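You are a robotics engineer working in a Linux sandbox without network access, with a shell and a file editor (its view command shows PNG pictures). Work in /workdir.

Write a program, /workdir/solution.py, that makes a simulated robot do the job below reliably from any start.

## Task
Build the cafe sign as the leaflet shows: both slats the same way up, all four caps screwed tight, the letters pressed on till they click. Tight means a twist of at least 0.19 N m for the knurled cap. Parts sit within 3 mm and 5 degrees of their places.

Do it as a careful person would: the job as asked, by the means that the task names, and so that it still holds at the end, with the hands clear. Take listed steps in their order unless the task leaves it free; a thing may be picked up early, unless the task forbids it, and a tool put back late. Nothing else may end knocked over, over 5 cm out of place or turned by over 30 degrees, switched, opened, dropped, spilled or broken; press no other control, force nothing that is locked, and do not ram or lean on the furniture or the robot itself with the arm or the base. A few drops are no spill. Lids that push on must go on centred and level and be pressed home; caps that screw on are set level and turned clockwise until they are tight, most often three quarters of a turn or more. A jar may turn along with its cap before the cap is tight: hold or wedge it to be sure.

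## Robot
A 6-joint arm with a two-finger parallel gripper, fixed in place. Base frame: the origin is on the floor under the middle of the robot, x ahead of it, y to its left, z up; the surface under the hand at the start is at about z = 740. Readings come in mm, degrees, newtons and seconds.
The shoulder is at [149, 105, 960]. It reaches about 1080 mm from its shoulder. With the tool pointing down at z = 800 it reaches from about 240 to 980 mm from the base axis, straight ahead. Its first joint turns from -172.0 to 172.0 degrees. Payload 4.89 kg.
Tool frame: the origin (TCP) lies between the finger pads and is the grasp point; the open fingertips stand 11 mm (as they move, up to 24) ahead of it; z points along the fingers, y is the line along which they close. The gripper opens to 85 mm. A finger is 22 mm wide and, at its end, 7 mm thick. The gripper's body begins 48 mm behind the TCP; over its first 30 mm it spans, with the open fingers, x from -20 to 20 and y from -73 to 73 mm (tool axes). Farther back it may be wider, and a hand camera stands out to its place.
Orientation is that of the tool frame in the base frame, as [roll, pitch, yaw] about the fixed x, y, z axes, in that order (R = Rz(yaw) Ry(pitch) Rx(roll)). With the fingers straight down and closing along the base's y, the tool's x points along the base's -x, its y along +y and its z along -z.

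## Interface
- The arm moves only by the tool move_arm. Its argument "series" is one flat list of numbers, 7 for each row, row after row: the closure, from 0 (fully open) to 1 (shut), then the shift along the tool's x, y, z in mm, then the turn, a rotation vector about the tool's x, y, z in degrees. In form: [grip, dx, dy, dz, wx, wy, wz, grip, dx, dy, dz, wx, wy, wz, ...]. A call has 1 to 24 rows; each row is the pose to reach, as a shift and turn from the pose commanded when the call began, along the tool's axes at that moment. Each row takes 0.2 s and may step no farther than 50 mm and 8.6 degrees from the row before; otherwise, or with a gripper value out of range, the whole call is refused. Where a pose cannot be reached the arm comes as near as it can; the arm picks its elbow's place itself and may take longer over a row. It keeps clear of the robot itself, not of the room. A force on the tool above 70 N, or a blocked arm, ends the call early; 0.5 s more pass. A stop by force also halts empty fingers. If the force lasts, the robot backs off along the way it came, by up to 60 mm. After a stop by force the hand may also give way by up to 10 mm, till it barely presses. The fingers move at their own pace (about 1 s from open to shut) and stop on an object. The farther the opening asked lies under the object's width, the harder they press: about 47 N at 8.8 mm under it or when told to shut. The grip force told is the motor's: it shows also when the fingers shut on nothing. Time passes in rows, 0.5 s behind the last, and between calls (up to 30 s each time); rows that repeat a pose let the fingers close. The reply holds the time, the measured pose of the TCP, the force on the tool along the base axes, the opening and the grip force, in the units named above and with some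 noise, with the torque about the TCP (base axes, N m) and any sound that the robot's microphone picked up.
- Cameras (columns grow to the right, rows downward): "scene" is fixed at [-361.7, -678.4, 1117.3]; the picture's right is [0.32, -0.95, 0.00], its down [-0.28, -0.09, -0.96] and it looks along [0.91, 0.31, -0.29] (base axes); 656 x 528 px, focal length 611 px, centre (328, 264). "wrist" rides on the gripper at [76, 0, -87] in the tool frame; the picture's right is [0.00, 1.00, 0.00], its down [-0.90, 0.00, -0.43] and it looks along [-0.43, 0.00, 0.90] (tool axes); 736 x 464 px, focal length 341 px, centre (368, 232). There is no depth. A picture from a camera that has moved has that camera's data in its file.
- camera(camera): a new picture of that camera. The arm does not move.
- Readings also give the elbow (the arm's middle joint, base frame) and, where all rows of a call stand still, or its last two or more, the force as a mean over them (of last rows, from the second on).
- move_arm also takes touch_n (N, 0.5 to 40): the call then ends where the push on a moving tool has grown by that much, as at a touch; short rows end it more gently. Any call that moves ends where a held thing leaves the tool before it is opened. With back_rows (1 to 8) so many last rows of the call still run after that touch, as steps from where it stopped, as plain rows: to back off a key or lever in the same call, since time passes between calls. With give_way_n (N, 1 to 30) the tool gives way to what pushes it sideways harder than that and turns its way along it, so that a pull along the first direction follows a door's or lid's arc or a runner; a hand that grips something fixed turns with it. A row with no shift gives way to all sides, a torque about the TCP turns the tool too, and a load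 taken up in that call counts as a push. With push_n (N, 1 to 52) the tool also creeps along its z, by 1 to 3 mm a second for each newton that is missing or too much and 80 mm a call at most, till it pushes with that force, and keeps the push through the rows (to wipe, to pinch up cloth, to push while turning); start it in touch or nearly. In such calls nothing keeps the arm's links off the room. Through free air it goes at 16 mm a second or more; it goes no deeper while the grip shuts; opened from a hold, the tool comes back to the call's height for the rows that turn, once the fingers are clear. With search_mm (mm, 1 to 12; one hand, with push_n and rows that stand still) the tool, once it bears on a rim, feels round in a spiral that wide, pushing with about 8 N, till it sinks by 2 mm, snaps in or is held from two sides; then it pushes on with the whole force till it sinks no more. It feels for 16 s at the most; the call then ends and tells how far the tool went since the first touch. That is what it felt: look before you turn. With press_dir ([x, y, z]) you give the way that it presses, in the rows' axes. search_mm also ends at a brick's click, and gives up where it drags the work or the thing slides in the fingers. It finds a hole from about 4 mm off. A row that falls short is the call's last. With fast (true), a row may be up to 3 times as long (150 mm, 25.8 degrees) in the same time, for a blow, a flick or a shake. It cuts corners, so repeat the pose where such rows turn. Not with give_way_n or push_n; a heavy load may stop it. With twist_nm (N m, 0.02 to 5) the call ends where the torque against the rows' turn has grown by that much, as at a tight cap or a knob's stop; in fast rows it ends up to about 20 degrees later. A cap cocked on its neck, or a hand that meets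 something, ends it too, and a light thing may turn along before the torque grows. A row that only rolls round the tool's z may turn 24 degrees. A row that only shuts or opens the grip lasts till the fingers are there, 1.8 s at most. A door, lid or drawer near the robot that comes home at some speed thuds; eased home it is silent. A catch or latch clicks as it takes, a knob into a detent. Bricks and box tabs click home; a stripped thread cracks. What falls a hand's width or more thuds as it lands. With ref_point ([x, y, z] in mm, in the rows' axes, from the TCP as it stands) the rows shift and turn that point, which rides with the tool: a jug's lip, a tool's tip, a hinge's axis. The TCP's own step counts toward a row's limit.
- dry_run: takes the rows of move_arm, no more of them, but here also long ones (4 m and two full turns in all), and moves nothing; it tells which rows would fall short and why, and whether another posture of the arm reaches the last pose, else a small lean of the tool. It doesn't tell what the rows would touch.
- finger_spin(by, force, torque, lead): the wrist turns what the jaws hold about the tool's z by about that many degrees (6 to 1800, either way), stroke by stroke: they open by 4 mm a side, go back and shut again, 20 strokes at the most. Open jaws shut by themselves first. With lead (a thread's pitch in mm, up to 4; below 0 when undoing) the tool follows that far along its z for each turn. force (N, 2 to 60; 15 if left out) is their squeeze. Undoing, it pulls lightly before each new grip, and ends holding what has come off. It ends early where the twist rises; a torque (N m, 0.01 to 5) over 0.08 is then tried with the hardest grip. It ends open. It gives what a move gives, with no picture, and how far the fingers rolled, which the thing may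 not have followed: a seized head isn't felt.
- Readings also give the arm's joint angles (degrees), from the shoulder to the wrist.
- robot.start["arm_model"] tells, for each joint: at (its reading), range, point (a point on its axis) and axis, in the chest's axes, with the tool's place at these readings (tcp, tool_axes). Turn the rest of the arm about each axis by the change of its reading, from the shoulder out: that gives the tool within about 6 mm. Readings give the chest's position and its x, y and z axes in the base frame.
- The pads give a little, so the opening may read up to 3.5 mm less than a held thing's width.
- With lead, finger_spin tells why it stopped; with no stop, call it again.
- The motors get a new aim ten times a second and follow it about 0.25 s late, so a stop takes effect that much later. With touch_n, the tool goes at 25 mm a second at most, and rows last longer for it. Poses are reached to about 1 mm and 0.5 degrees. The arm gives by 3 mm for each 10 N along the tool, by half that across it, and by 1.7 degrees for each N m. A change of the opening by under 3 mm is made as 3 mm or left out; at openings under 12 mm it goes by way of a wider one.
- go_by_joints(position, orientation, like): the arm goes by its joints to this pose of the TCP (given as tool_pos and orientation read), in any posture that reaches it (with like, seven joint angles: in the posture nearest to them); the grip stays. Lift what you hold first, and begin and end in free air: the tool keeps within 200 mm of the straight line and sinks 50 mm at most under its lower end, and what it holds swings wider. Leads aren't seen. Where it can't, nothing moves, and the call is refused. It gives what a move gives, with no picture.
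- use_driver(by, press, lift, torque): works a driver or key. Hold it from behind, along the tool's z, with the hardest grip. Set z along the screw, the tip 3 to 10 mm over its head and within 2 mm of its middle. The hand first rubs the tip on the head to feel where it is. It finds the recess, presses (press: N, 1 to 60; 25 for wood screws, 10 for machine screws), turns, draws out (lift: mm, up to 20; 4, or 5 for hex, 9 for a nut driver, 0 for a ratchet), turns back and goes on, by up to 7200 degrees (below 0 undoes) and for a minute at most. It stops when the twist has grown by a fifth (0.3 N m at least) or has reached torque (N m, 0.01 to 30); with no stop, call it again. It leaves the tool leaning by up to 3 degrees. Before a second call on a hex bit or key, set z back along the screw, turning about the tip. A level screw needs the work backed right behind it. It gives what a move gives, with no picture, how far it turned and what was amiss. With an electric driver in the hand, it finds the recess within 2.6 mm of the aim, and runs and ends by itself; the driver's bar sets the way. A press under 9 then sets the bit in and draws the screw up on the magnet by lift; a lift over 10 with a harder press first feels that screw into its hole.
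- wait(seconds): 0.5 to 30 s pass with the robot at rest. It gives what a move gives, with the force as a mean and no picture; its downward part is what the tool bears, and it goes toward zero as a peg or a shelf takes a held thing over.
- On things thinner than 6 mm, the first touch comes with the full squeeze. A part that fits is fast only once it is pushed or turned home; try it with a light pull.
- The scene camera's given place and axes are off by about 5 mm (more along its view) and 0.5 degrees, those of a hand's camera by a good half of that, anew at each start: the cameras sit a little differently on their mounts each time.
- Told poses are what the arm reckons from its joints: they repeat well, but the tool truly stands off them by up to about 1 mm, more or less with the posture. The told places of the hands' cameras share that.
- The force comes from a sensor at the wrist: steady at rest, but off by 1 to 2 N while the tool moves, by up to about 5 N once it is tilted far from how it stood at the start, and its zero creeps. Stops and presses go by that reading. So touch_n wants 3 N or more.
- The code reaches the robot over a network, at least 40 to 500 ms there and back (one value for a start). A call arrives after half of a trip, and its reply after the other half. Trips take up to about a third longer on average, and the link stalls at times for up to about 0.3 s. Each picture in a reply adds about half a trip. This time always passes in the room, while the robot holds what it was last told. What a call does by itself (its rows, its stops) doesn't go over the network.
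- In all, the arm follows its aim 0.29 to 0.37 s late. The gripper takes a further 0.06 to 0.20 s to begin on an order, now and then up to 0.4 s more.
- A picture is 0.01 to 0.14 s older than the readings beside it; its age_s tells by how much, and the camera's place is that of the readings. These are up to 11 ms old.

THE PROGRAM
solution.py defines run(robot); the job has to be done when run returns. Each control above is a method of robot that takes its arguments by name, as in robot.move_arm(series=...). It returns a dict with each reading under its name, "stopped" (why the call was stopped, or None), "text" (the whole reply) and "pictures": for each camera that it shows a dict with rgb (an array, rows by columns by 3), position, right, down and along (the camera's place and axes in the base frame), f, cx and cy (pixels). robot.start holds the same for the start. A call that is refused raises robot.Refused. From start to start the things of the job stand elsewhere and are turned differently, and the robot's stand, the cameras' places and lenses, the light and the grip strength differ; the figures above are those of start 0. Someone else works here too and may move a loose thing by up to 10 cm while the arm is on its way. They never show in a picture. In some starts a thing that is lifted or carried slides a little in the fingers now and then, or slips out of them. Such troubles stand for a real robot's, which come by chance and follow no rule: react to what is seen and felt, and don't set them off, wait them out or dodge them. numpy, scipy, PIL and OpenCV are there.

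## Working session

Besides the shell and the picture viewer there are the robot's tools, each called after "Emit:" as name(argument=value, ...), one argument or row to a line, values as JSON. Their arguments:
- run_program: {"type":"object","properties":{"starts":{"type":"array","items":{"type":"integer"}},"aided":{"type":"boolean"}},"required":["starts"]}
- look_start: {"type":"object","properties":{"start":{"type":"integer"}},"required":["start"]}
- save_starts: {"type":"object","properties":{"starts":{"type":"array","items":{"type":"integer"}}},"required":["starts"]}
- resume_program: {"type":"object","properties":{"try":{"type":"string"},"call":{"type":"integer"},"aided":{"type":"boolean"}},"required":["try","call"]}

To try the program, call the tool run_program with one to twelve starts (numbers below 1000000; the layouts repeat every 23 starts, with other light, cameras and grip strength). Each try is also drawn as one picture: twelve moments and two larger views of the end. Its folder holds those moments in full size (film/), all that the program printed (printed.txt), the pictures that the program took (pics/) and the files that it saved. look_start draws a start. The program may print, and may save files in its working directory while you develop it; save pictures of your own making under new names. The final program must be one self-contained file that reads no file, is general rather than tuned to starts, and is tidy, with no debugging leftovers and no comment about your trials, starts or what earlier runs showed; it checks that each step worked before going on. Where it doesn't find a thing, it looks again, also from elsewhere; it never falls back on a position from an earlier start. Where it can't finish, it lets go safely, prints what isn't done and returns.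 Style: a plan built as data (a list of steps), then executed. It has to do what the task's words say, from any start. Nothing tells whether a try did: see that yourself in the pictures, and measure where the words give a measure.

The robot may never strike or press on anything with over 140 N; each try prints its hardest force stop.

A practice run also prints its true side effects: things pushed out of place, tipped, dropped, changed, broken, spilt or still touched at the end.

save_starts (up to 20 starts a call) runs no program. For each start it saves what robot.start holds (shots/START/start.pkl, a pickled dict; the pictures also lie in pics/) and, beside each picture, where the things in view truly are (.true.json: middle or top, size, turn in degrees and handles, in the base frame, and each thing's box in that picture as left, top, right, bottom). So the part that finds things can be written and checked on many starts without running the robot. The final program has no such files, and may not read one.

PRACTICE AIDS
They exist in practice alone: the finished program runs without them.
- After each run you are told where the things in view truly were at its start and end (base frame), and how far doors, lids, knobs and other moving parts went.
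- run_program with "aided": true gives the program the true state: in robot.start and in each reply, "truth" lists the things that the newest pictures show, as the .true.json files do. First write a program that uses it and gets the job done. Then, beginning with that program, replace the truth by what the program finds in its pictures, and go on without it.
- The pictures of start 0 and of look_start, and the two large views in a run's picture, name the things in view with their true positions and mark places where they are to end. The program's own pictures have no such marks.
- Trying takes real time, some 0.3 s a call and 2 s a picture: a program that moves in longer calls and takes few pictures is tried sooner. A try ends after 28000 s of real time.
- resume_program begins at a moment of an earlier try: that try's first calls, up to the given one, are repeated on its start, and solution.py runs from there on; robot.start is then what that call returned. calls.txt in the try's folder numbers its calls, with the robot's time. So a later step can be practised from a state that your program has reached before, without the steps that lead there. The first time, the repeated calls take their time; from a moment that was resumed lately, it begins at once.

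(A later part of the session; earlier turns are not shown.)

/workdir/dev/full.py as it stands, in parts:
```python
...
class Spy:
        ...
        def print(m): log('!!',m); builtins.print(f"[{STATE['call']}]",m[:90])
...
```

```bash
cd /workdir && sed -n 1330,1480p solution.py; sed -n 1665,1860p solution.py
```

```text
class Builder(Bench):
    """The actions that the plan is made of. Each raises Setback unless it has seen or felt its result."""

    def __init__(self, robot):
        super().__init__(robot)
        self.seat = self.grasp = self.taken_from = None
        self.misses = []

    def strain(self, hand, opening, part=None):
        """How awkward it is to bring the open hand down to this pose; infinite if it can't be done."""
        if not all(self.arm.reaches(shift(z=z) @ hand) for z in (0, 90)):
            return np.inf
        room = self.clearances(hand, opening, part)
        if room.min() < 0.5:
            return np.inf
        misses = sum(norm((hand - miss)[:3, 3]) < 12 and abs(hand[:3, 1] @ miss[:3, 1]) > 0.9 for miss in self.misses)
        return abs(self.arm.posture(hand)[1]) / 2 + 3 * (np.maximum(10 - room, 0) ** 2).sum() + 400 * misses

    def plan_grasp(self, part, seat):
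        """The best grasp of a part that is meant for this seat, or None."""
        arm, chosen = self.arm, None
        for grasp in sorted(grasps(part), key=lambda grasp: grasp.cost):
            if chosen and grasp.cost > chosen.cost:
                break
            there, shape = seat.on(self.board) @ grasp.hand, part.shape
            if shape.small:
                grasp.direct = part.standing and lean_of(there) < 1 and (shape.round or arm.reaches(there))
            else:
                grasp.direct = grasp.up[2] > 0.999 and abs(grasp.hand[0, 3]) < 60 and arm.reaches(there)
            grasp.cost += self.strain(part.pose @ grasp.hand, grasp.opening, part)
            grasp.cost += abs(arm.posture(there)[1]) / 4 * (not shape.round) if grasp.direct else 600
            if grasp.cost < (chosen.cost if chosen else np.inf):
                chosen = grasp
        return chosen

    def look_closely(self, guess, grasp):
        """What lies where a part is thought to be, seen from just above its grasp; or None."""
        self.arm.opening, hand = grasp.opening, guess.pose @ grasp.hand
        backed = [hand @ shift(x, 0, -80) for x in (-30, 0)]
        view = self.look(next(filter(self.arm.reaches, backed), backed[-1]))
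        slats = [thing for thing in self.loose if not thing.shape.small]
        self.loose.remove(guess)
        self.note_small(view)
        for slat in () if guess.shape.small else slats:
            self.note_slat([view], slat.shape, slat.pose)
        there = [thing for thing in self.loose if norm(thing.place - guess.place) < 12]
        return there[-1] if there else None

    def drag_clear(self, part):
        """Lays the fingertips on a small part and draws it toward free room. Gives it as it lies then, or None."""
        arm, opening = self.arm, 14
        top = part.corners[:, 2].max()
        hands = [flat(*part.middle[:2], top - 3 + tip_reach(opening), yaw) @ HAND_DOWN for yaw in range(0, 360, 15)]
        hand = min(hands, key=lambda hand: self.strain(hand, opening, part))
        ways = np.array([way for way in at_height(circle(35, count=24), 0) if all(
            self.strain(shift(*share * way) @ hand, opening, part) < np.inf for share in (0, 0.3, 0.6, 1))])
        if not len(ways):
            return None
        room = sum(np.min([thing.distance(part.middle + share * ways) for thing in self.covers()], 0).clip(max=50)
                   for share in (0.3, 0.6, 1))
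        way = ways[np.argmax(room - norm(part.middle + ways - arm.shoulder, axis=1) / 5)]
        arm.opening = opening
        self.travel(shift(z=15) @ hand)
        if not arm.slide(-30 * UP, 2, touch_n=4):
            arm.slide(way, 5, push_n=5, touch_n=6)
        place = np.r_[arm.pose[:2, 3], part.middle[2]]
        self.view_board()
        return self.examine(part.shape, place)

    def choose(self, seat, examined):
        """The likeliest of the things that may be this seat's part, a fallen one first, and its grasp if it has one."""
        guesses = [thing for thing in self.loose if thing.shape is seat.shape] or [
            thing for thing in self.loose if thing.shape.tone is seat.shape.tone is ORANGE and thing.blur > 0.8]

        def rank(guess, grasp):
            return not grasp, guess is not examined, guess.standing, (grasp.cost if grasp else 0) - 300 * guess.support

        choices = [(guess, self.plan_grasp(guess, seat)) for guess in guesses]
        return min(choices, key=lambda choice: rank(*choice), default=(None, None))

    def approach(self, seat):
        """Finds a part for the seat and makes sure of it from close by. Gives it with its grasp."""
        shape, views, hunted, examined = seat.shape, None, False, None
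        for _ in range(16):
            guess, grasp = self.choose(seat, examined)
            if not guess and not views:
                views = self.survey()
            elif not guess:
                if hunted or not shape.small:
                    break
                hunted, examined = True, self.hunt(shape, views, self.board[:3, 3], np.inf)
            elif shape.small and guess is not examined and (shape in self.tumbled or not grasp):
                self.loose.remove(guess)
                examined = self.examine(shape, guess.middle) or self.look_round(shape, guess.place)
            elif shape.small and not grasp:
                self.loose.remove(guess)
                examined = self.drag_clear(guess)
            elif not grasp:
                self.make_room(guess)
            elif guess is examined:
                return guess, grasp
            elif not (part := self.look_closely(guess, grasp)):
                self.look_round(shape, guess.place)
                self.tumbled.add(shape)
            elif part.shape is shape and (grasp := self.plan_grasp(part, seat)):
                return part, grasp
        raise Setback(f"no {shape.name} was found where the hand can take it")

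    def grips(self, width):
        return -4 < self.arm.width - width < 2.5 and self.arm.reply["grasp_force"] > 5

    def pick_up(self, part, grasp):
        arm, hand = self.arm, part.pose @ grasp.hand
        above = shift(z=part.corners[:, 2].max() + 6 - apply(hand, hand_points(grasp.width))[:, 2].min()) @ hand
        arm.opening = grasp.opening
        self.travel(above)
        arm.settle(above, 0.7, 0.7)
        self.misses.append(hand)
        tare = arm.rest()
        touched = not arm.slide(hand[:3, 3] - arm.pose[:3, 3], 4, touch_n=6)
        if touched and arm.pose[2, 3] > hand[2, 3] + 3:
            raise Setback(f"the fingers met something beside the {part.shape.name}")
        if grasp.flush and not touched:
            arm.slide(-6 * UP, 1.5, rest=1, touch_n=4)
        arm.set_opening(grasp.width - SQUEEZE)
        view, seen = self.look(), Thing(part.shape, arm.pose @ inv(grasp.hand))
        if grasp.direct:
            seen = fit([view], part.shape, part.pose, reaches=WIDE)
        if not self.grips(grasp.width) or seen.support < 0.35:
            raise Setback(f"the fingers did not get the {part.shape.name}")
        self.loose.remove(part)
        self.held = Thing(part.shape, inv(arm.pose) @ seen.pose, seen.support)
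        self.grasp, self.taken_from = grasp, seen.pose
        self.lift_free(tare)
        self.misses.pop()

    def lift_free(self, tare):
        """Lifts the gripped part a little, and leaves it if something heavier hangs on it."""
        arm, start = self.arm, self.arm.pose[2, 3]
        arm.slide(12 * UP, 4, touch_n=15)
        weight = arm.rest() - tare
        if not self.grips(self.grasp.width):
            raise Setback(f"the {self.held.shape.name} has slipped out of the fingers")
        if weight > HEAVIEST_PART:
            arm.slide((start - arm.pose[2, 3]) * UP, 2)
            self.let_go()
            raise Setback("the gripped part does not come free")

    def let_go(self):
        self.held = None
        self.arm.set_opening(min(85, self.arm.width + PLAY + 1))
        self.hand_over(min(hands, key=lambda hand: abs(arm.posture(hand)[1])))
        arm.slide(-14 * UP, 2, touch_n=4)
        if not self.push_till_click((30, 42, 52, 52)):
            raise Setback(f"the {seat.shape.name} did not click")

    def screw_down(self):
        """Turns the cap between the fingers in long strokes of the wrist till it bears the full twist.

        Each stroke begins at the same height: fingertips that rub on the slat would pass for a tight cap.
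        """
        arm, width, height = self.arm, 2 * CAP.radius, self.arm.pose[2, 3]
        for stroke in range(1, 10):
            arm.set_opening(width - 5)
            if not self.grips(width):
                raise Setback("the fingers did not get the cap")
            free = arm.roll(STROKE, twist_nm=0.2, push_n=4)
            if not free or stroke * STROKE > THREAD_TURN:
                arm.note(self.robot.finger_spin(by=150, force=15, torque=CAP_TORQUE, lead=1.0))
                if "torque asked" in (arm.reply["stopped"] or ""):
                    return
            arm.set_opening(width + PLAY)
            arm.roll(arm.posture(arm.pose)[1] - STROKE / 2, rise=height - arm.pose[2, 3])
        raise Setback("the cap does not get tight")

    def tighten(self, seat):
        """Screws a cap tight, and feels whether it has come down on the slat."""
        arm, opening = self.arm, 2 * CAP.radius + PLAY
        hand = seat.on(self.board, 26 + tip_reach(opening)) @ HAND_DOWN
        arm.opening = opening
        self.hand_over(hand @ turn(z=arm.posture(hand)[1] - STROKE / 2))
        if not arm.slide(-18.5 * UP, 4, touch_n=6):
            raise Setback("the fingers met something beside the cap")
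        self.screw_down()
        slat = arm.feel_level(opening, 12)
        arm.slide((CAP.height + 7) * UP)
        gap = arm.feel_level(14, 12) - CAP.height - slat
        if gap > 1.2 or not self.sits(self.view_board(), seat):
            raise Setback("the cap is not down on the slat")

    def out_of_reach(self, board):
        """By how much each stud lies too far off for an upright hand above it."""
        return np.array([12 - self.arm.posture(board @ shift(x, y, CRUISE) @ HAND_DOWN)[0] for x, y, _ in STUDS])

    def plan_pull(self, wedged):
        """The stud and the pull on it that bring the board near, or off a wedged part, and run it into nothing."""
        choices = []
        for stud in apply(self.board, STUDS[self.out_of_reach(self.board) < 75]):
            (bearing, distance), lever = self.arm.polar(stud), stud - self.board[:3, 3]
            for aside, length in grid(spread(165 if wedged else 60, 15), [15, 30]):
                pull = turn(z=bearing + aside)[:3, 0] * -length
                spin = np.degrees(np.cross(lever, pull)[2] / (lever @ lever + 150 ** 2))
                board = flat(*stud + pull, spin) @ shift(*-stud) @ self.board
                before, after = (apply(pose, BOARD.rim.points + 17 * UP) for pose in (self.board, board))
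                cost = norm(np.maximum(self.out_of_reach(board) + 6, 0)) + 0.1 * length + 0.02 * distance
                if wedged:
                    cost += Thing(BOARD, self.board).distance(wedged.place) - Thing(BOARD, board).distance(wedged.place)
                for thing in self.loose + self.racks + self.leaflet:
                    margin = min(20 if thing.shape.small else 15, thing.distance(before).min() - 1)
                    cost += (thing.distance(after).min() < margin) * (10 if thing.shape.small else 100)
                choices.append((cost, stud, pull))
        if not choices:
            raise Setback("the board is out of reach")
        return min(choices, key=lambda choice: choice[0])[1:]

    def pull_board(self, wedged=None):
        arm, (stud, pull) = self.arm, self.plan_pull(wedged)
        tips = flat(*stud[:2], 46 if self.fitted else 34, arm.polar(stud)[0])
        hands = [tips @ turn(y=-lean) @ HAND_DOWN @ shift(z=-tip_reach(0)) for lean in (0, 12, 24)]
        hand = next((hand for hand in hands if arm.reaches(shift(z=45) @ hand)), hands[-1])
        arm.opening = 2 * CAP.radius + PLAY
        self.travel(shift(z=24) @ hand)
        arm.settle(shift(z=24) @ hand, 0.7, 1.0)
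        if arm.slide(-24 * UP, 4, touch_n=6):
            arm.set_opening(0)
            arm.slide(pull, 5, rest=1, touch_n=30)
            self.let_go()
        self.note_small(self.view_board())

    def make_room(self, slat):
        """Draws the board off a slat that lies on the table too close to it for a finger to get in."""
        wedged = slat.place[2] < 5 and Thing(BOARD, self.board).distance(slat.place) < 60
        if wedged:
            self.pull_board(slat)
            self.look_round(slat.shape, slat.place)
        else:
            self.loose.remove(slat)

    def draw_board_near(self):
        """Draws the board in by its studs, no farther than an upright hand needs to reach them all."""
        for _ in range(12):
            if self.out_of_reach(self.board).max() <= 0:
                return
            self.pull_board()
        raise Setback("the board does not come within reach")

    def face_board(self):
        """Chooses the sign's top, the board being the same both ways: the slats need not be turned far."""
        self.view_board()
        ways = [turn(z=self.arm.polar(self.board[:3, 3])[0] - 90)] + [t.pose for t in self.loose if not t.shape.small]
        if sum(way[:3, 0] @ self.board[:3, 0] for way in ways) < 0:
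            self.board = self.board @ turn(z=180)

    def inspect(self):
        self.arm.opening = 85
        view = self.view_board()
        amiss = [seat.shape.name for seat in self.fitted
                 if seat.shape is not SPACER and not self.sits(view, seat)]
        if amiss:
            raise Setback(f"not seen in place: {', '.join(amiss)}")

    def recover(self, on_the_spot):
        """Empties the hand safely and lifts it clear. Looks for a part that has fallen out of it."""
        arm = self.arm
        arm.rest(1.0)
        fallen = self.held and not self.grips(self.grasp.width)
        if self.seat and self.seat not in self.fitted:
            self.tumbled.add(self.seat.shape)
        if fallen or not self.held:
            self.let_go()
        elif on_the_spot:
            arm.slide(-arm.pose[2, 3] * UP, 3, touch_n=4)
            self.let_go()
        else:
            self.set_down(self.seat)
        arm.slide(max(0.0, CRUISE - arm.pose[2, 3]) * UP)
        if fallen:
            self.look_for_fallen(self.seat, arm.pose[:3, 3])

    def look_for_fallen(self, seat, place):
        """Finds a part that the hand lost at this place. It may have dropped on to its very seat."""
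        if norm(place[:2] - seat.on(self.board)[:2, 3]) < 50 and self.view_part(self.view_board(), seat, seat.rest)[1]:
            self.fitted.append(seat)
        else:
            self.look_round(seat.shape, place)

    def withdraw(self):
        bearing, distance = self.arm.polar(self.arm.pose[:3, 3])
        self.travel(self.arm.above(self.arm.at_polar(bearing, min(distance, 550), 0), SURVEY_HEIGHT), height=LOOKOUT)


# ---------------------------------------------------------------- the plan

@dataclass
class Step:
    goal: str
    action: Callable
    arguments: tuple = ()


def make_plan():
    corners = {f"{row} {side}": (x, y) for row, y in (("upper", STUD_Y), ("lower", -STUD_Y))
               for side, x in (("left", -STUD_X), ("right", STUD_X))}
    plan = [Step("find the board and the parts", Builder.survey),
            Step("calibrate the wrist camera", Builder.calibrate_camera),
            Step("gauge the height of the table", Builder.gauge_table),
            Step("choose the top of the sign", Builder.face_board),
            Step("have all studs within reach", Builder.draw_board_near)]
    for corner, (x, y) in corners.items():
        plan.append(Step(f"put a spacer on the {corner} stud", Builder.mount, (Seat(SPACER, x, y, 18, 34),)))
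    plan += [Step("lay the white slat on the upper studs", Builder.mount, (WHITE_SEAT,)),
             Step("lay the teal slat on the lower studs", Builder.mount, (TEAL_SEAT,))]
    for corner, (x, y) in corners.items():
        seat = Seat(CAP, x, y, 43, 9, 3.4)
        plan += [Step(f"set a cap on the {corner} stud", Builder.mount, (seat,)),
                 Step(f"screw the {corner} cap tight", Builder.tighten, (seat,))]
    for name, x in LETTER_X.items():
        seat = Seat(LETTERS[name], x, STUD_Y, 43, 6, 1.2)
        plan += [Step(f"set the letter {name} on its pins", Builder.mount, (seat,)),
                 Step(f"press the letter {name} till it clicks", Builder.press_home, (seat,))]
    return plan + [Step("check the finished sign", Builder.inspect)]


def attempt(builder, action, *arguments):
    """Runs an action and tells whether it worked. A fit to too few sightings ends in a ValueError or a QhullError."""
    try:
        action(builder, *arguments)
        return True
    except (Setback, builder.robot.Refused, ValueError, QhullError) as trouble:
        print(f"Setback: {trouble}")
        return False


def carry_out(builder, step, tries=8):
    for _ in range(tries):
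        if attempt(builder, step.action, *step.arguments):
            return True
        any(attempt(builder, Builder.recover, on_the_spot) for on_the_spot in (False, True, True))
    return False


def run(robot):
    builder, plan = Builder(robot), make_plan()
    while plan and carry_out(builder, plan[0]):
        plan.pop(0)
    attempt(builder, Builder.withdraw)
    print("Not done: " + "; ".join(step.goal for step in plan) if plan else "The sign is built.")
```

```bash
cd /workdir && awk '$2>780 && $2<1110' runs/052_start356/calls.txt | tr '\n' ';' | cut -c1-5000; echo; ls runs/052_start356/pics | head -5; ls runs/052_start356/pics | wc -l; ls runs/052_start356/film; cat runs/052_start356/pics/$(ls runs/052_start356/pics | grep json | tail -1)
```

```text
439 782.3 s move_arm;440 783.4 s wait;441 783.5 s camera;442 785.8 s move_arm;443 786.9 s wait;444 788.6 s move_arm;445 790.1 s move_arm;446 791.2 s wait;447 791.3 s camera;448 792.9 s move_arm;449 794.0 s wait;450 799.0 s move_arm;451 802.0 s move_arm;452 803.2 s move_arm;453 806.8 s move_arm;454 807.9 s wait;455 808.0 s camera;456 810.0 s move_arm;457 811.1 s wait;458 812.8 s move_arm;459 814.3 s move_arm;460 815.5 s wait;461 815.7 s camera;462 817.3 s move_arm;463 818.4 s wait;464 822.1 s move_arm;465 823.2 s wait;466 823.3 s camera;467 824.8 s move_arm;468 826.5 s move_arm;469 827.6 s wait;470 827.7 s camera;471 833.9 s move_arm;472 835.0 s wait;473 835.1 s camera;474 836.8 s move_arm;475 838.9 s move_arm;476 840.0 s wait;477 840.1 s camera;478 845.8 s move_arm;479 846.7 s move_arm;480 847.8 s wait;481 848.1 s camera;482 849.5 s move_arm;483 850.6 s move_arm;484 851.9 s move_arm;485 853.0 s move_arm;486 854.3 s move_arm;487 855.5 s move_arm;488 856.8 s move_arm;489 857.9 s move_arm;490 859.2 s move_arm;491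 861.1 s move_arm;492 862.6 s move_arm;493 866.6 s move_arm;494 868.3 s move_arm;495 871.8 s move_arm;496 873.9 s move_arm;497 877.8 s move_arm;498 879.1 s move_arm;499 882.7 s move_arm;500 884.0 s move_arm;501 887.9 s move_arm;502 889.4 s move_arm;503 892.9 s move_arm;504 895.0 s move_arm;505 899.1 s move_arm;506 930.8 s finger_spin;507 931.9 s move_arm;508 933.8 s move_arm;509 935.0 s move_arm;510 936.1 s move_arm;511 938.0 s move_arm;512 940.0 s move_arm;513 941.3 s move_arm;514 945.2 s move_arm;515 946.3 s wait;516 946.5 s camera;517 950.5 s move_arm;518 951.6 s wait;519 951.7 s camera;520 954.2 s move_arm;521 955.4 s wait;522 955.5 s camera;523 962.2 s move_arm;524 963.3 s wait;525 963.4 s camera;526 967.0 s move_arm;527 968.1 s wait;528 968.2 s camera;529 972.0 s move_arm;530 973.1 s wait;531 973.2 s camera;532 976.8 s move_arm;533 977.9 s wait;534 978.0 s camera;535 984.8 s move_arm;536 985.9 s wait;537 987.2 s move_arm;538 988.8 s wait;539 990.1 s move_arm;540 991.5 s move_arm;541 993.4 s move_arm;542 994.5 s wait;543 994.6 s camera;544 1000.5 s move_arm;545 1001.6 s wait;546 1001.8 s camera;547 1005.3 s move_arm;548 1006.5 s wait;549 1006.5 s camera;550 1010.1 s move_arm;551 1011.2 s wait;552 1011.4 s camera;553 1015.1 s move_arm;554 1016.2 s wait;555 1016.3 s camera;556 1023.5 s move_arm;557 1024.6 s wait;558 1026.0 s move_arm;559 1027.6 s wait;560 1029.1 s move_arm;561 1030.3 s move_arm;562 1032.5 s move_arm;563 1033.6 s wait;564 1033.7 s camera;565 1039.6 s move_arm;566 1040.7 s wait;567 1040.8 s camera;568 1044.6 s move_arm;569 1045.7 s wait;570 1045.9 s camera;571 1049.5 s move_arm;572 1050.6 s wait;573 1050.7 s camera;574 1054.4 s move_arm;575 1055.5 s wait;576 1055.6 s camera;577 1062.8 s move_arm;578 1063.9 s wait;579 1065.2 s move_arm;580 1066.8 s wait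;581 1068.3 s move_arm;582 1069.6 s move_arm;583 1071.7 s move_arm;584 1072.8 s wait;585 1073.0 s camera;586 1079.3 s move_arm;587 1080.5 s wait;588 1080.6 s camera;589 1084.3 s move_arm;590 1085.4 s wait;591 1085.5 s camera;592 1089.1 s move_arm;593 1090.2 s wait;594 1090.3 s camera;595 1094.1 s move_arm;596 1095.2 s wait;597 1095.3 s camera;598 1103.0 s move_arm;599 1104.2 s wait;600 1105.9 s move_arm;601 1107.6 s move_arm;602 1108.8 s wait;603 1108.9 s camera;

000_scene.json
000_scene.png
000_wrist.json
000_wrist.png
003_wrist.json
278
00_0s.png
01_54s.png
02_94s.png
03_153s.png
04_217s.png
05_345s.png
06_485s.png
07_714s.png
08_846s.png
09_1045s.png
10_1223s.png
11_1475s.png
{"position": [586.5, 559.8, 986.7], "right": [-0.7375, 0.6753, -0.0017], "down": [0.6081, 0.6653, 0.4331], "along": [0.2936, 0.3184, -0.9013], "f": 341.2, "cx": 368.0, "cy": 232.0, "age_s": 0.025}
```

```bash
cd /workdir && md5sum solution.py && python3 - <<'E'
from PIL import Image, ImageDraw
ids=[522,525,528,531,534,543,555,564,576,585,597,603]
W,H=490,309
im=Image.new('RGB',(W*3,H*4))
for k,i in enumerate(ids):
    p=Image.open(f'runs/052_start356/pics/{i:03d}_wrist.png').convert('RGB').resize((W,H))
    ImageDraw.Draw(p).text((4,4),str(i),fill=(255,255,0))
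    im.paste(p,((k%3)*W,(k//3)*H))
im.save('/tmp/m356.png')
E
```

```text
f36cbc43ba464cb6f10d540088a901eb  solution.pyTraceback (most recent call last):
  File "<stdin>", line 6, in <module>
    fp = builtins.open(filename, "rb")
FileNotFoundError: [Errno 2] No such file or directory: 'runs/052_start356/pics/522_wrist.png'
```

View /tmp/m356.png

```text
The path /tmp/m356.png does not exist. Please provide a valid path.
```

```bash
cd /workdir && ls runs/052_start356/pics | grep png | tr '\n' ' '; echo; grep -c camera runs/052_start356/calls.txt; grep camera runs/052_start356/calls.txt | awk '{print $1}' | tr '\n' ' '
```

```text
000_scene.png 000_wrist.png 003_wrist.png 007_wrist.png 011_wrist.png 014_wrist.png 018_wrist.png 022_wrist.png 026_wrist.png 031_wrist.png 035_wrist.png 039_wrist.png 042_wrist.png 046_wrist.png 050_wrist.png 053_wrist.png 057_wrist.png 060_wrist.png 070_wrist.png 074_wrist.png 078_wrist.png 088_wrist.png 098_wrist.png 101_wrist.png 104_wrist.png 116_wrist.png 120_wrist.png 123_wrist.png 127_wrist.png 136_wrist.png 142_wrist.png 153_wrist.png 157_wrist.png 161_wrist.png 167_wrist.png 173_wrist.png 178_wrist.png 182_wrist.png 185_wrist.png 192_wrist.png 198_wrist.png 211_wrist.png 215_wrist.png 218_wrist.png 225_wrist.png 234_wrist.png 240_wrist.png 246_wrist.png 252_wrist.png 256_wrist.png 260_wrist.png 272_wrist.png 279_wrist.png 283_wrist.png 288_wrist.png 291_wrist.png 297_wrist.png 304_wrist.png 318_wrist.png 323_wrist.png 326_wrist.png 334_wrist.png 340_wrist.png 348_wrist.png 351_wrist.png 355_wrist.png 360_wrist.png 398_wrist.png 401_wrist.png 407_wrist.png 413_wrist.png 419_wrist.png 423_wrist.png 426_wrist.png 440_wrist.png 443_wrist.png 447_wrist.png 451_wrist.png 488_wrist.png 491_wrist.png 497_wrist.png 506_wrist.png 512_wrist.png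 517_wrist.png 521_wrist.png 524_wrist.png 528_wrist.png 533_wrist.png 570_wrist.png 573_wrist.png 576_wrist.png 579_wrist.png 582_wrist.png 585_wrist.png 588_wrist.png 598_wrist.png 601_wrist.png 604_wrist.png 607_wrist.png 610_wrist.png 619_wrist.png 622_wrist.png 626_wrist.png 629_wrist.png 632_wrist.png 641_wrist.png 644_wrist.png 647_wrist.png 650_wrist.png 653_wrist.png 660_wrist.png 665_wrist.png 677_wrist.png 681_wrist.png 684_wrist.png 726_wrist.png 729_wrist.png 739_wrist.png 744_wrist.png 757_wrist.png 764_wrist.png 767_wrist.png 774_wrist.png 780_wrist.png 785_wrist.png 797_wrist.png 805_wrist.png 808_wrist.png 814_wrist.png 819_wrist.png 831_wrist.png 838_wrist.png 841_wrist.png 847_wrist.png 852_wrist.png 865_wrist.png 872_wrist.png 875_wrist.png 884_wrist.png 
137
3 6 9 12 15 18 21 25 28 31 34 37 40 43 46 49 57 60 63 71 79 82 85 95 98 101 104 112 117 127 131 134 140 145 149 153 156 162 167 179 183 186 192 200 206 211 217 221 224 236 242 246 250 253 259 265 279 283 286 294 299 307 310 314 318 353 356 362 367 373 376 379 393 396 400 403 438 441 447 455 461 466 470 473 477 481 516 519 522 525 528 531 534 543 546 549 552 555 564 567 570 573 576 585 588 591 594 597 603 608 620 624 627 667 670 680 685 697 704 707 714 720 725 737 744 747 753 758 770 777 780 786 791 803 810 813 822 
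```

```bash
cd /workdir && python3 - <<'E'
from PIL import Image, ImageDraw
ids=[576,579,582,585,588,598,610,619,632,641,653,660]
W,H=490,309
im=Image.new('RGB',(W*3,H*4))
for k,i in enumerate(ids):
    p=Image.open(f'runs/052_start356/pics/{i:03d}_wrist.png').convert('RGB').resize((W,H))
    ImageDraw.Draw(p).text((4,4),str(i),fill=(255,255,0))
    im.paste(p,((k%3)*W,(k//3)*H))
im.save('/tmp/m356.png')
E
```

```text
(no output)
```

View /tmp/m356.png

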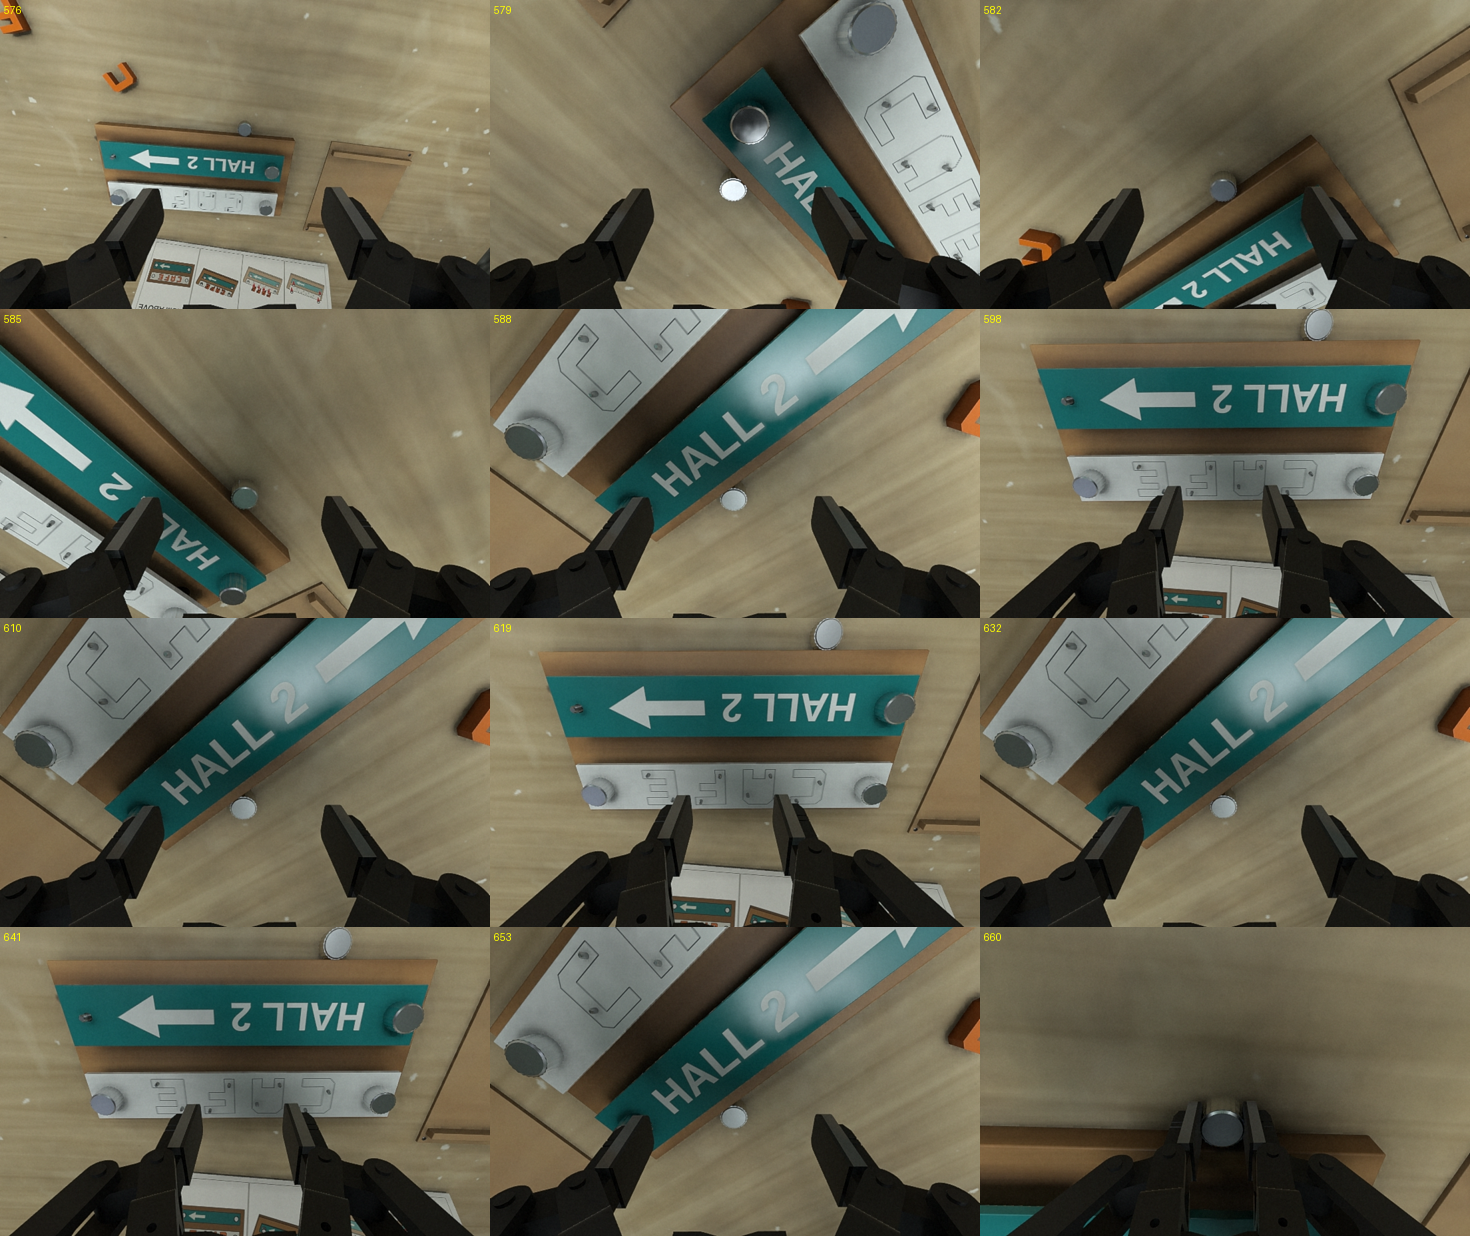

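```bash
cd /workdir && cat > solution.py <<'E'
def run(robot):
    print(robot.start["text"][:900])
    for name in ("wrist", "scene"):
        reply = robot.camera(camera=name)
        for thing in reply.get("truth", []):
            if "cap" in str(thing) or "backboard" in str(thing) or "teal" in str(thing):
                print(name, thing)
E
grep -n "def hand_points" -A16 final_d.py; sed -n 1010,1033p final_d.py; sed -n 1256,1328p final_d.py; grep -n "^BOARD\|^CAP\b\|^PLAY\|^SQUEEZE" -A2 final_d.py; ls src
```

```text
364:def hand_points(width):
365-    """Points all over the fingers, the gripper's body, the camera and the wrist, in the tool frame."""
366-    boxes = [*finger_boxes(width), ((-38, -60, -150), (38, 60, -60)), ((40, -35, -130), (112, 35, -68)),
367-             ((-55, -55, -310), (55, 55, -180))]
368-    return np.vstack([grid(*np.linspace(low, high, 4).T) for low, high in boxes])
369-
370-
371-# ---------------------------------------------------------------- pictures
372-
373-class View:
374-    """A picture with its camera's pose and the part of it that the fingers leave free."""
375-
376-    def __init__(self, picture, mount=np.eye(4), gain=1.0, tool=None, width=85.0):
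377-        self.rgb = (picture["rgb"] * gain).astype(np.float32)
378-        self.focal, self.centre = picture["f"], np.array([picture["cx"], picture["cy"]]) - 0.5
379-        self.told = shift(*(np.subtract(picture["position"], UP * TABLE_HEIGHT) if tool is None else tool[:3, 3]))
380-        self.told[:3, :3] = np.c_[picture["right"], picture["down"], picture["along"]]
    def in_hand(self):
        return [Thing(self.held.shape, self.arm.pose @ self.held.pose)] if self.held else []

    def on_board(self):
        return ([Thing(STUD, self.board @ shift(*stud)) for stud in STUDS]
                + [Thing(seat.shape, seat.on(self.board)) for seat in self.fitted])

    def obstacles(self):
        return [Thing(BOARD, self.board), *self.on_board(), *self.loose, *self.leaflet, *self.racks]

    def covers(self):
        """The things that hide what is behind them, as far as they were seen clearly."""
        return [thing for thing in self.obstacles() if thing.shape is not RACK and (
            thing.support > 0.8 or not (thing.shape.small and thing.standing))] + self.in_hand()

    def clearances(self, hand, opening, part=None):
        """How near the hand comes, on its way down to this pose, to the table and to each thing but the part."""
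        points = apply(hand, hand_points(opening))
        tips = points[points[:, 2] < points[:, 2].min() + 10]
        points = np.vstack([points, *(tips + z * UP for z in range(4, 30, 4))])
        others = [thing for thing in self.obstacles() if thing is not part and not (
            thing.shape is RACK and part and thing.distance(part.place) < part.shape.radius + 10)]
        return np.array([5 * points[:, 2].min(), *(thing.distance(points).min() for thing in others)])


@dataclass
class Grasp:
    """The hand's pose in the frame of a part, the part's width there, and its side that is to end up on top.

    In a flush grasp the fingertips come down on whatever the part lies on.
    A direct grasp lets the part go on to its seat; after any other it is set down and taken anew.
    """
    hand: np.ndarray
    width: float
    up: np.ndarray
    cost: float
    flush: bool
    direct: bool = False

    @property
    def opening(self):
        """The opening to come in with. It is narrow for the slats, which lie close together."""
        return self.width + (PLAY if self.width < 50 else PLAY / 2)


def slat_pinches(slat):
    """Pinches across a slat, square to it; and upright ones, if one of its long edges is propped up."""
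    roll = np.degrees(np.arctan2(-slat.pose[2, 1], slat.pose[2, 2]))
    for angle, floor in [(0, -11), (0, -5), (0, 1)] + [(roll, 1)] * int(abs(roll) > 8):
        _, width, height = np.ptp(apply(turn(x=-angle), slat.shape.corners), axis=0)
        across = shift(z=slat.shape.height / 2) @ turn(x=angle) @ shift(z=(slat.shape.height - height) / 2)
        for x, yaw in grid([*spread(40, 20), -80, 80, -120, 120], [0, 180]):
            yield across @ flat(x, 0, 0, yaw), width, floor, 3 * abs(x) + 40 * (floor + 11)


def pinches(part):
    """Where a part can be pinched: a frame closing along its y, the width, how low the tips may go, a cost."""
    shape, middle = part.shape, part.shape.height / 2
    if not shape.small:
        return slat_pinches(part)
    if shape.round:
        across = [(flat(0, 0, middle, yaw), 2 * shape.radius, 3, 0) for yaw in range(0, 360, 10)]
    else:
        across = [(flat(-7 if shape is LETTERS["F"] else 0, 0, middle, yaw), 40, 3, 0) for yaw in (0, 180)]
        across += [(flat(0, y, middle, yaw), 32, 3, 150)
                   for y, yaw in grid([12] if shape is LETTERS["F"] else [12, -12], [90, -90])]
    solid = 0 if shape.round or shape is LETTERS["A"] else -7
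    return across + [(shift(solid, 0, middle) @ turn(x=side), shape.height, 3, 200) for side in (90, -90)]


def turns_left(shape, up):
    """How many quarter turns a part with this side on top is from upright. An F stands on its stem's side only."""
    if up[2] > 0.5:
        return 0
    if up[2] < -0.5 and shape.small:
        return 2
    return 1 if shape.small and (shape is not LETTERS["F"] or up[0] > 0.5) else np.inf


def grasps(part):
    """The ways to take a part so that the hand stays above ground both here and where it is set down."""
    shape, top = part.shape, part.pose[2, :3]
    for pinch, width, floor, cost in pinches(part):
        ups = [up for up in (*pinch[:3, [0, 2]].T, *-pinch[:3, [0, 2]].T) if turns_left(shape, up) < 3]
        reach, points = tip_reach(width), hand_points(width)
        for angle in np.arange(0, 360, 7.5):
            aimed = pinch @ turn(y=angle) @ shift(z=max(8, shape.height / 2 - floor) - reach)
            for up in ups if aimed[:3, 2] @ top < -0.49 else ():
                hand, leans = aimed, np.degrees(np.arccos(np.clip(-np.array([top, up]) @ aimed[:3, 2], -1, 1)))
                for way in (top, up) if shape.small else (up,):
                    lack = (shape.corners @ way).min() + floor - (apply(hand, points) @ way).min()
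                    hand = shift(*way * max(0, lack)) @ hand
                x, y, z = apply(inv(hand), pinch[:3, 3])
                if leans[1] < 61 and abs(x) < 10 and abs(y) < 2 and z < reach + 6:
                    effort = 4 * leans.sum() + 10 * max(0, z - reach) + 1000 * turns_left(shape, up)
                    yield Grasp(hand, width, up, cost + effort, abs(floor) < 2)

273:BOARD = Prism("board", [rectangle(-174.6, 174.6, -84.6, 84.6)], 18, BROWN, 4)
274-STUD = Prism("stud", [circle(3)], 34, METAL, 1.5)
275-SPACER = Prism("spacer", [circle(9.42)], 20, DARK, 2, [Edges.along([circle(3.4, count=16)], 20, DARK)])
276:CAP = Knurled("cap", 12.5, 16, 1.78)
277-LETTERS = {name: Prism(f"letter {name}", loops, 15, ORANGE, 2, bores=LETTER_PINS[name])
278-           for name, loops in LETTER_LOOPS.items()}
--
1251:PLAY, SQUEEZE = 10.0, 12.0
1252-STROKE, THREAD_TURN = 324.0, 1200.0
1253-CAP_TORQUE = 0.28  # N m
a_core.py
a_see.py
b_arm.py
c_bench.py
d_build.py
```

Emit:
resume_program(
  try="052_start356",
  call=537,
  aided=true,
)

```text
start 356: the program ran to its end; ended at 988 s after 2 calls; force stops 0; side effects: cs board is still touched; picture: runs/053_start356/film.png
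truly, at the start (base frame, mm): sign backboard middle [672.0, 672.0, 766.0], turned -37.0 degrees; sign spacer middle [951.0, 300.0, 750.0], turned -48.0 degrees; sign spacer middle [814.0, 275.0, 750.0], turned 0.0 degrees; sign spacer middle [474.0, 529.0, 750.0], turned 25.0 degrees; sign spacer middle [691.0, 327.0, 750.0], turned -137.0 degrees; teal arrow slat middle [380.0, 884.0, 758.0], turned 45.0 degrees; white letter slat middle [419.0, 812.0, 761.0], turned 47.0 degrees; knurled cap middle [521.0, 614.0, 748.0], turned -114.0 degrees; knurled cap middle [763.0, 379.0, 748.0], turned -1.0 degrees; knurled cap middle [874.0, 398.0, 748.0], turned -123.0 degrees; knurled cap middle [853.0, 504.0, 748.0], turned 105.0 degrees; raised f letter middle [679.0, 258.0, 747.0], turned -27.0 degrees; raised e letter middle [763.0, 212.0, 747.0], turned -122.0 degrees; raised c letter middle [618.0, 411.0, 747.0], turned -99.0 degrees; raised a letter middle [897.0, 170.0, 747.0], turned 71.0 degrees
truly, at the end (base frame, mm): sign backboard middle [638.0, 615.0, 766.0], turned -42.0 degrees; sign spacer middle [710.0, 495.0, 768.0], turned -12.0 degrees; sign spacer middle [765.0, 554.0, 768.0], turned 81.0 degrees; teal arrow slat middle [612.0, 586.0, 780.0], turned -43.0 degrees; white letter slat middle [665.0, 645.0, 783.0], turned -42.0 degrees; knurled cap middle [511.0, 600.0, 748.0], turned -118.0 degrees; knurled cap middle [765.0, 554.0, 791.0], turned 65.0 degrees; knurled cap middle [565.0, 736.0, 791.0], turned -142.0 degrees; knurled cap middle [511.0, 677.0, 791.0], turned 126.0 degrees; raised f letter middle [679.0, 258.0, 747.0], turned -27.0 degrees; raised e letter middle [763.0, 212.0, 747.0], turned -122.0 degrees; raised c letter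 middle [618.0, 411.0, 747.0], turned -99.0 degrees; raised a letter middle [897.0, 170.0, 747.0], turned 71.0 degrees; sign leaflet middle [772.0, 906.0, 873.0], turned -49.0 degrees
time_s: 987.2
tool_pos: [511.4, 600.0, 781.0]
orientation: [179.9, 0.3, -129.9]
force: [-0.7, -0.6, 2.2]
wrist_torque: [0.1, -0.03, 0.02]
width: 34.8
grasp_force: 0.0
joint angles: [42.7, 47.8, 0.0, 76.8, 124.9, 89.9, -7.4]
elbow: [286.9, 218.9, 1245.1]
joints allow a turn about the tool's z of: [180.0, -160.0]
chest position: [-0.1, 0.1, 960.1]
chest axes: [[1.0, 0.0, 0.0], [0.0, 1.0, 0.0], [0.0, 0.0, 1.0]]
stopped in row 3: the force on the tool changed by as much as was asked; the commanded pose now lies on the row's line, as far along as the tool got
wrist {'name': 'sign backboard', 'centre': [638.0, 615.0, 766.0], 'size': [350.0, 170.0, 52.0], 'yaw': -42.0, 'tilt': 0, 'foot_top_z': [740.0, 792.0]}
wrist {'name': 'teal arrow slat', 'centre': [612.0, 586.0, 780.0], 'size': [310.0, 52.0, 5.0], 'yaw': -43.0, 'tilt': 0, 'foot_top_z': [778.0, 783.0]}
wrist {'name': 'knurled cap', 'centre': [511.0, 600.0, 748.0], 'size': [25.0, 25.0, 16.0], 'yaw': -118.0, 'tilt': 0, 'foot_top_z': [740.0, 756.0]}
wrist {'name': 'knurled cap', 'centre': [765.0, 554.0, 791.0], 'size': [25.0, 25.0, 16.0], 'yaw': 65.0, 'tilt': 0, 'foot_top_z': [783.0, 799.0]}
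wrist {'name': 'knurled cap', 'centre': [565.0, 736.0, 791.0], 'size': [25.0, 25.0, 16.0], 'yaw': -142.0, 'tilt': 0, 'foot_top_z': [783.0, 799.0]}
wrist {'name': 'knurled cap', 'centre': [511.0, 677.0, 791.0], 'size': [25.0, 25.0, 16.0], 'yaw': 126.0, 'tilt': 0, 'foot_top_z': [783.0, 799.0]}
scene {'name': 'sign backboard', 'centre': [638.0, 615.0, 766.0], 'size': [350.0, 170.0, 52.0], 'yaw': -42.0, 'tilt': 0, 'foot_top_z': [740.0, 792.0]}
scene {'name': 'teal arrow slat', 'centre': [612.0, 586.0, 780.0], 'size': [310.0, 52.0, 5.0], 'yaw': -43.0, 'tilt': 0, 'foot_top_z': [778.0, 783.0]}
scene {'name': 'knurled cap', 'centre': [511.0, 600.0, 748.0], 'size': [25.0, 25.0, 16.0], 'yaw': -118.0, 'tilt': 0, 'foot_top_z': [740.0, 756.0]}
scene {'name': 'knurled cap', 'centre': [765.0, 554.0, 791.0], 'size': [25.0, 25.0, 16.0], 'yaw': 65.0, 'tilt': 0, 'foot_top_z': [783.0, 799.0]}
scene {'name': 'knurled cap', 'centre': [565.0, 736.0, 791.0], 'size': [25.0, 25.0, 16.0], 'yaw': -142.0, 'tilt': 0, 'foot_top_z': [783.0, 799.0]}
scene {'name': 'knurled cap', 'centre': [511.0, 677.0, 791.0], 'size': [25.0, 25.0, 16.0], 'yaw': 126.0, 'tilt': 0, 'foot_top_z': [783.0, 799.0]}
```

```bash
cd /workdir && cp final_d.py solution.py && md5sum solution.py && ls -dt runs/* | head -3
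```

```text
f36cbc43ba464cb6f10d540088a901eb  solution.py
runs/053_start356
runs/052_start356
runs/052_start354
```

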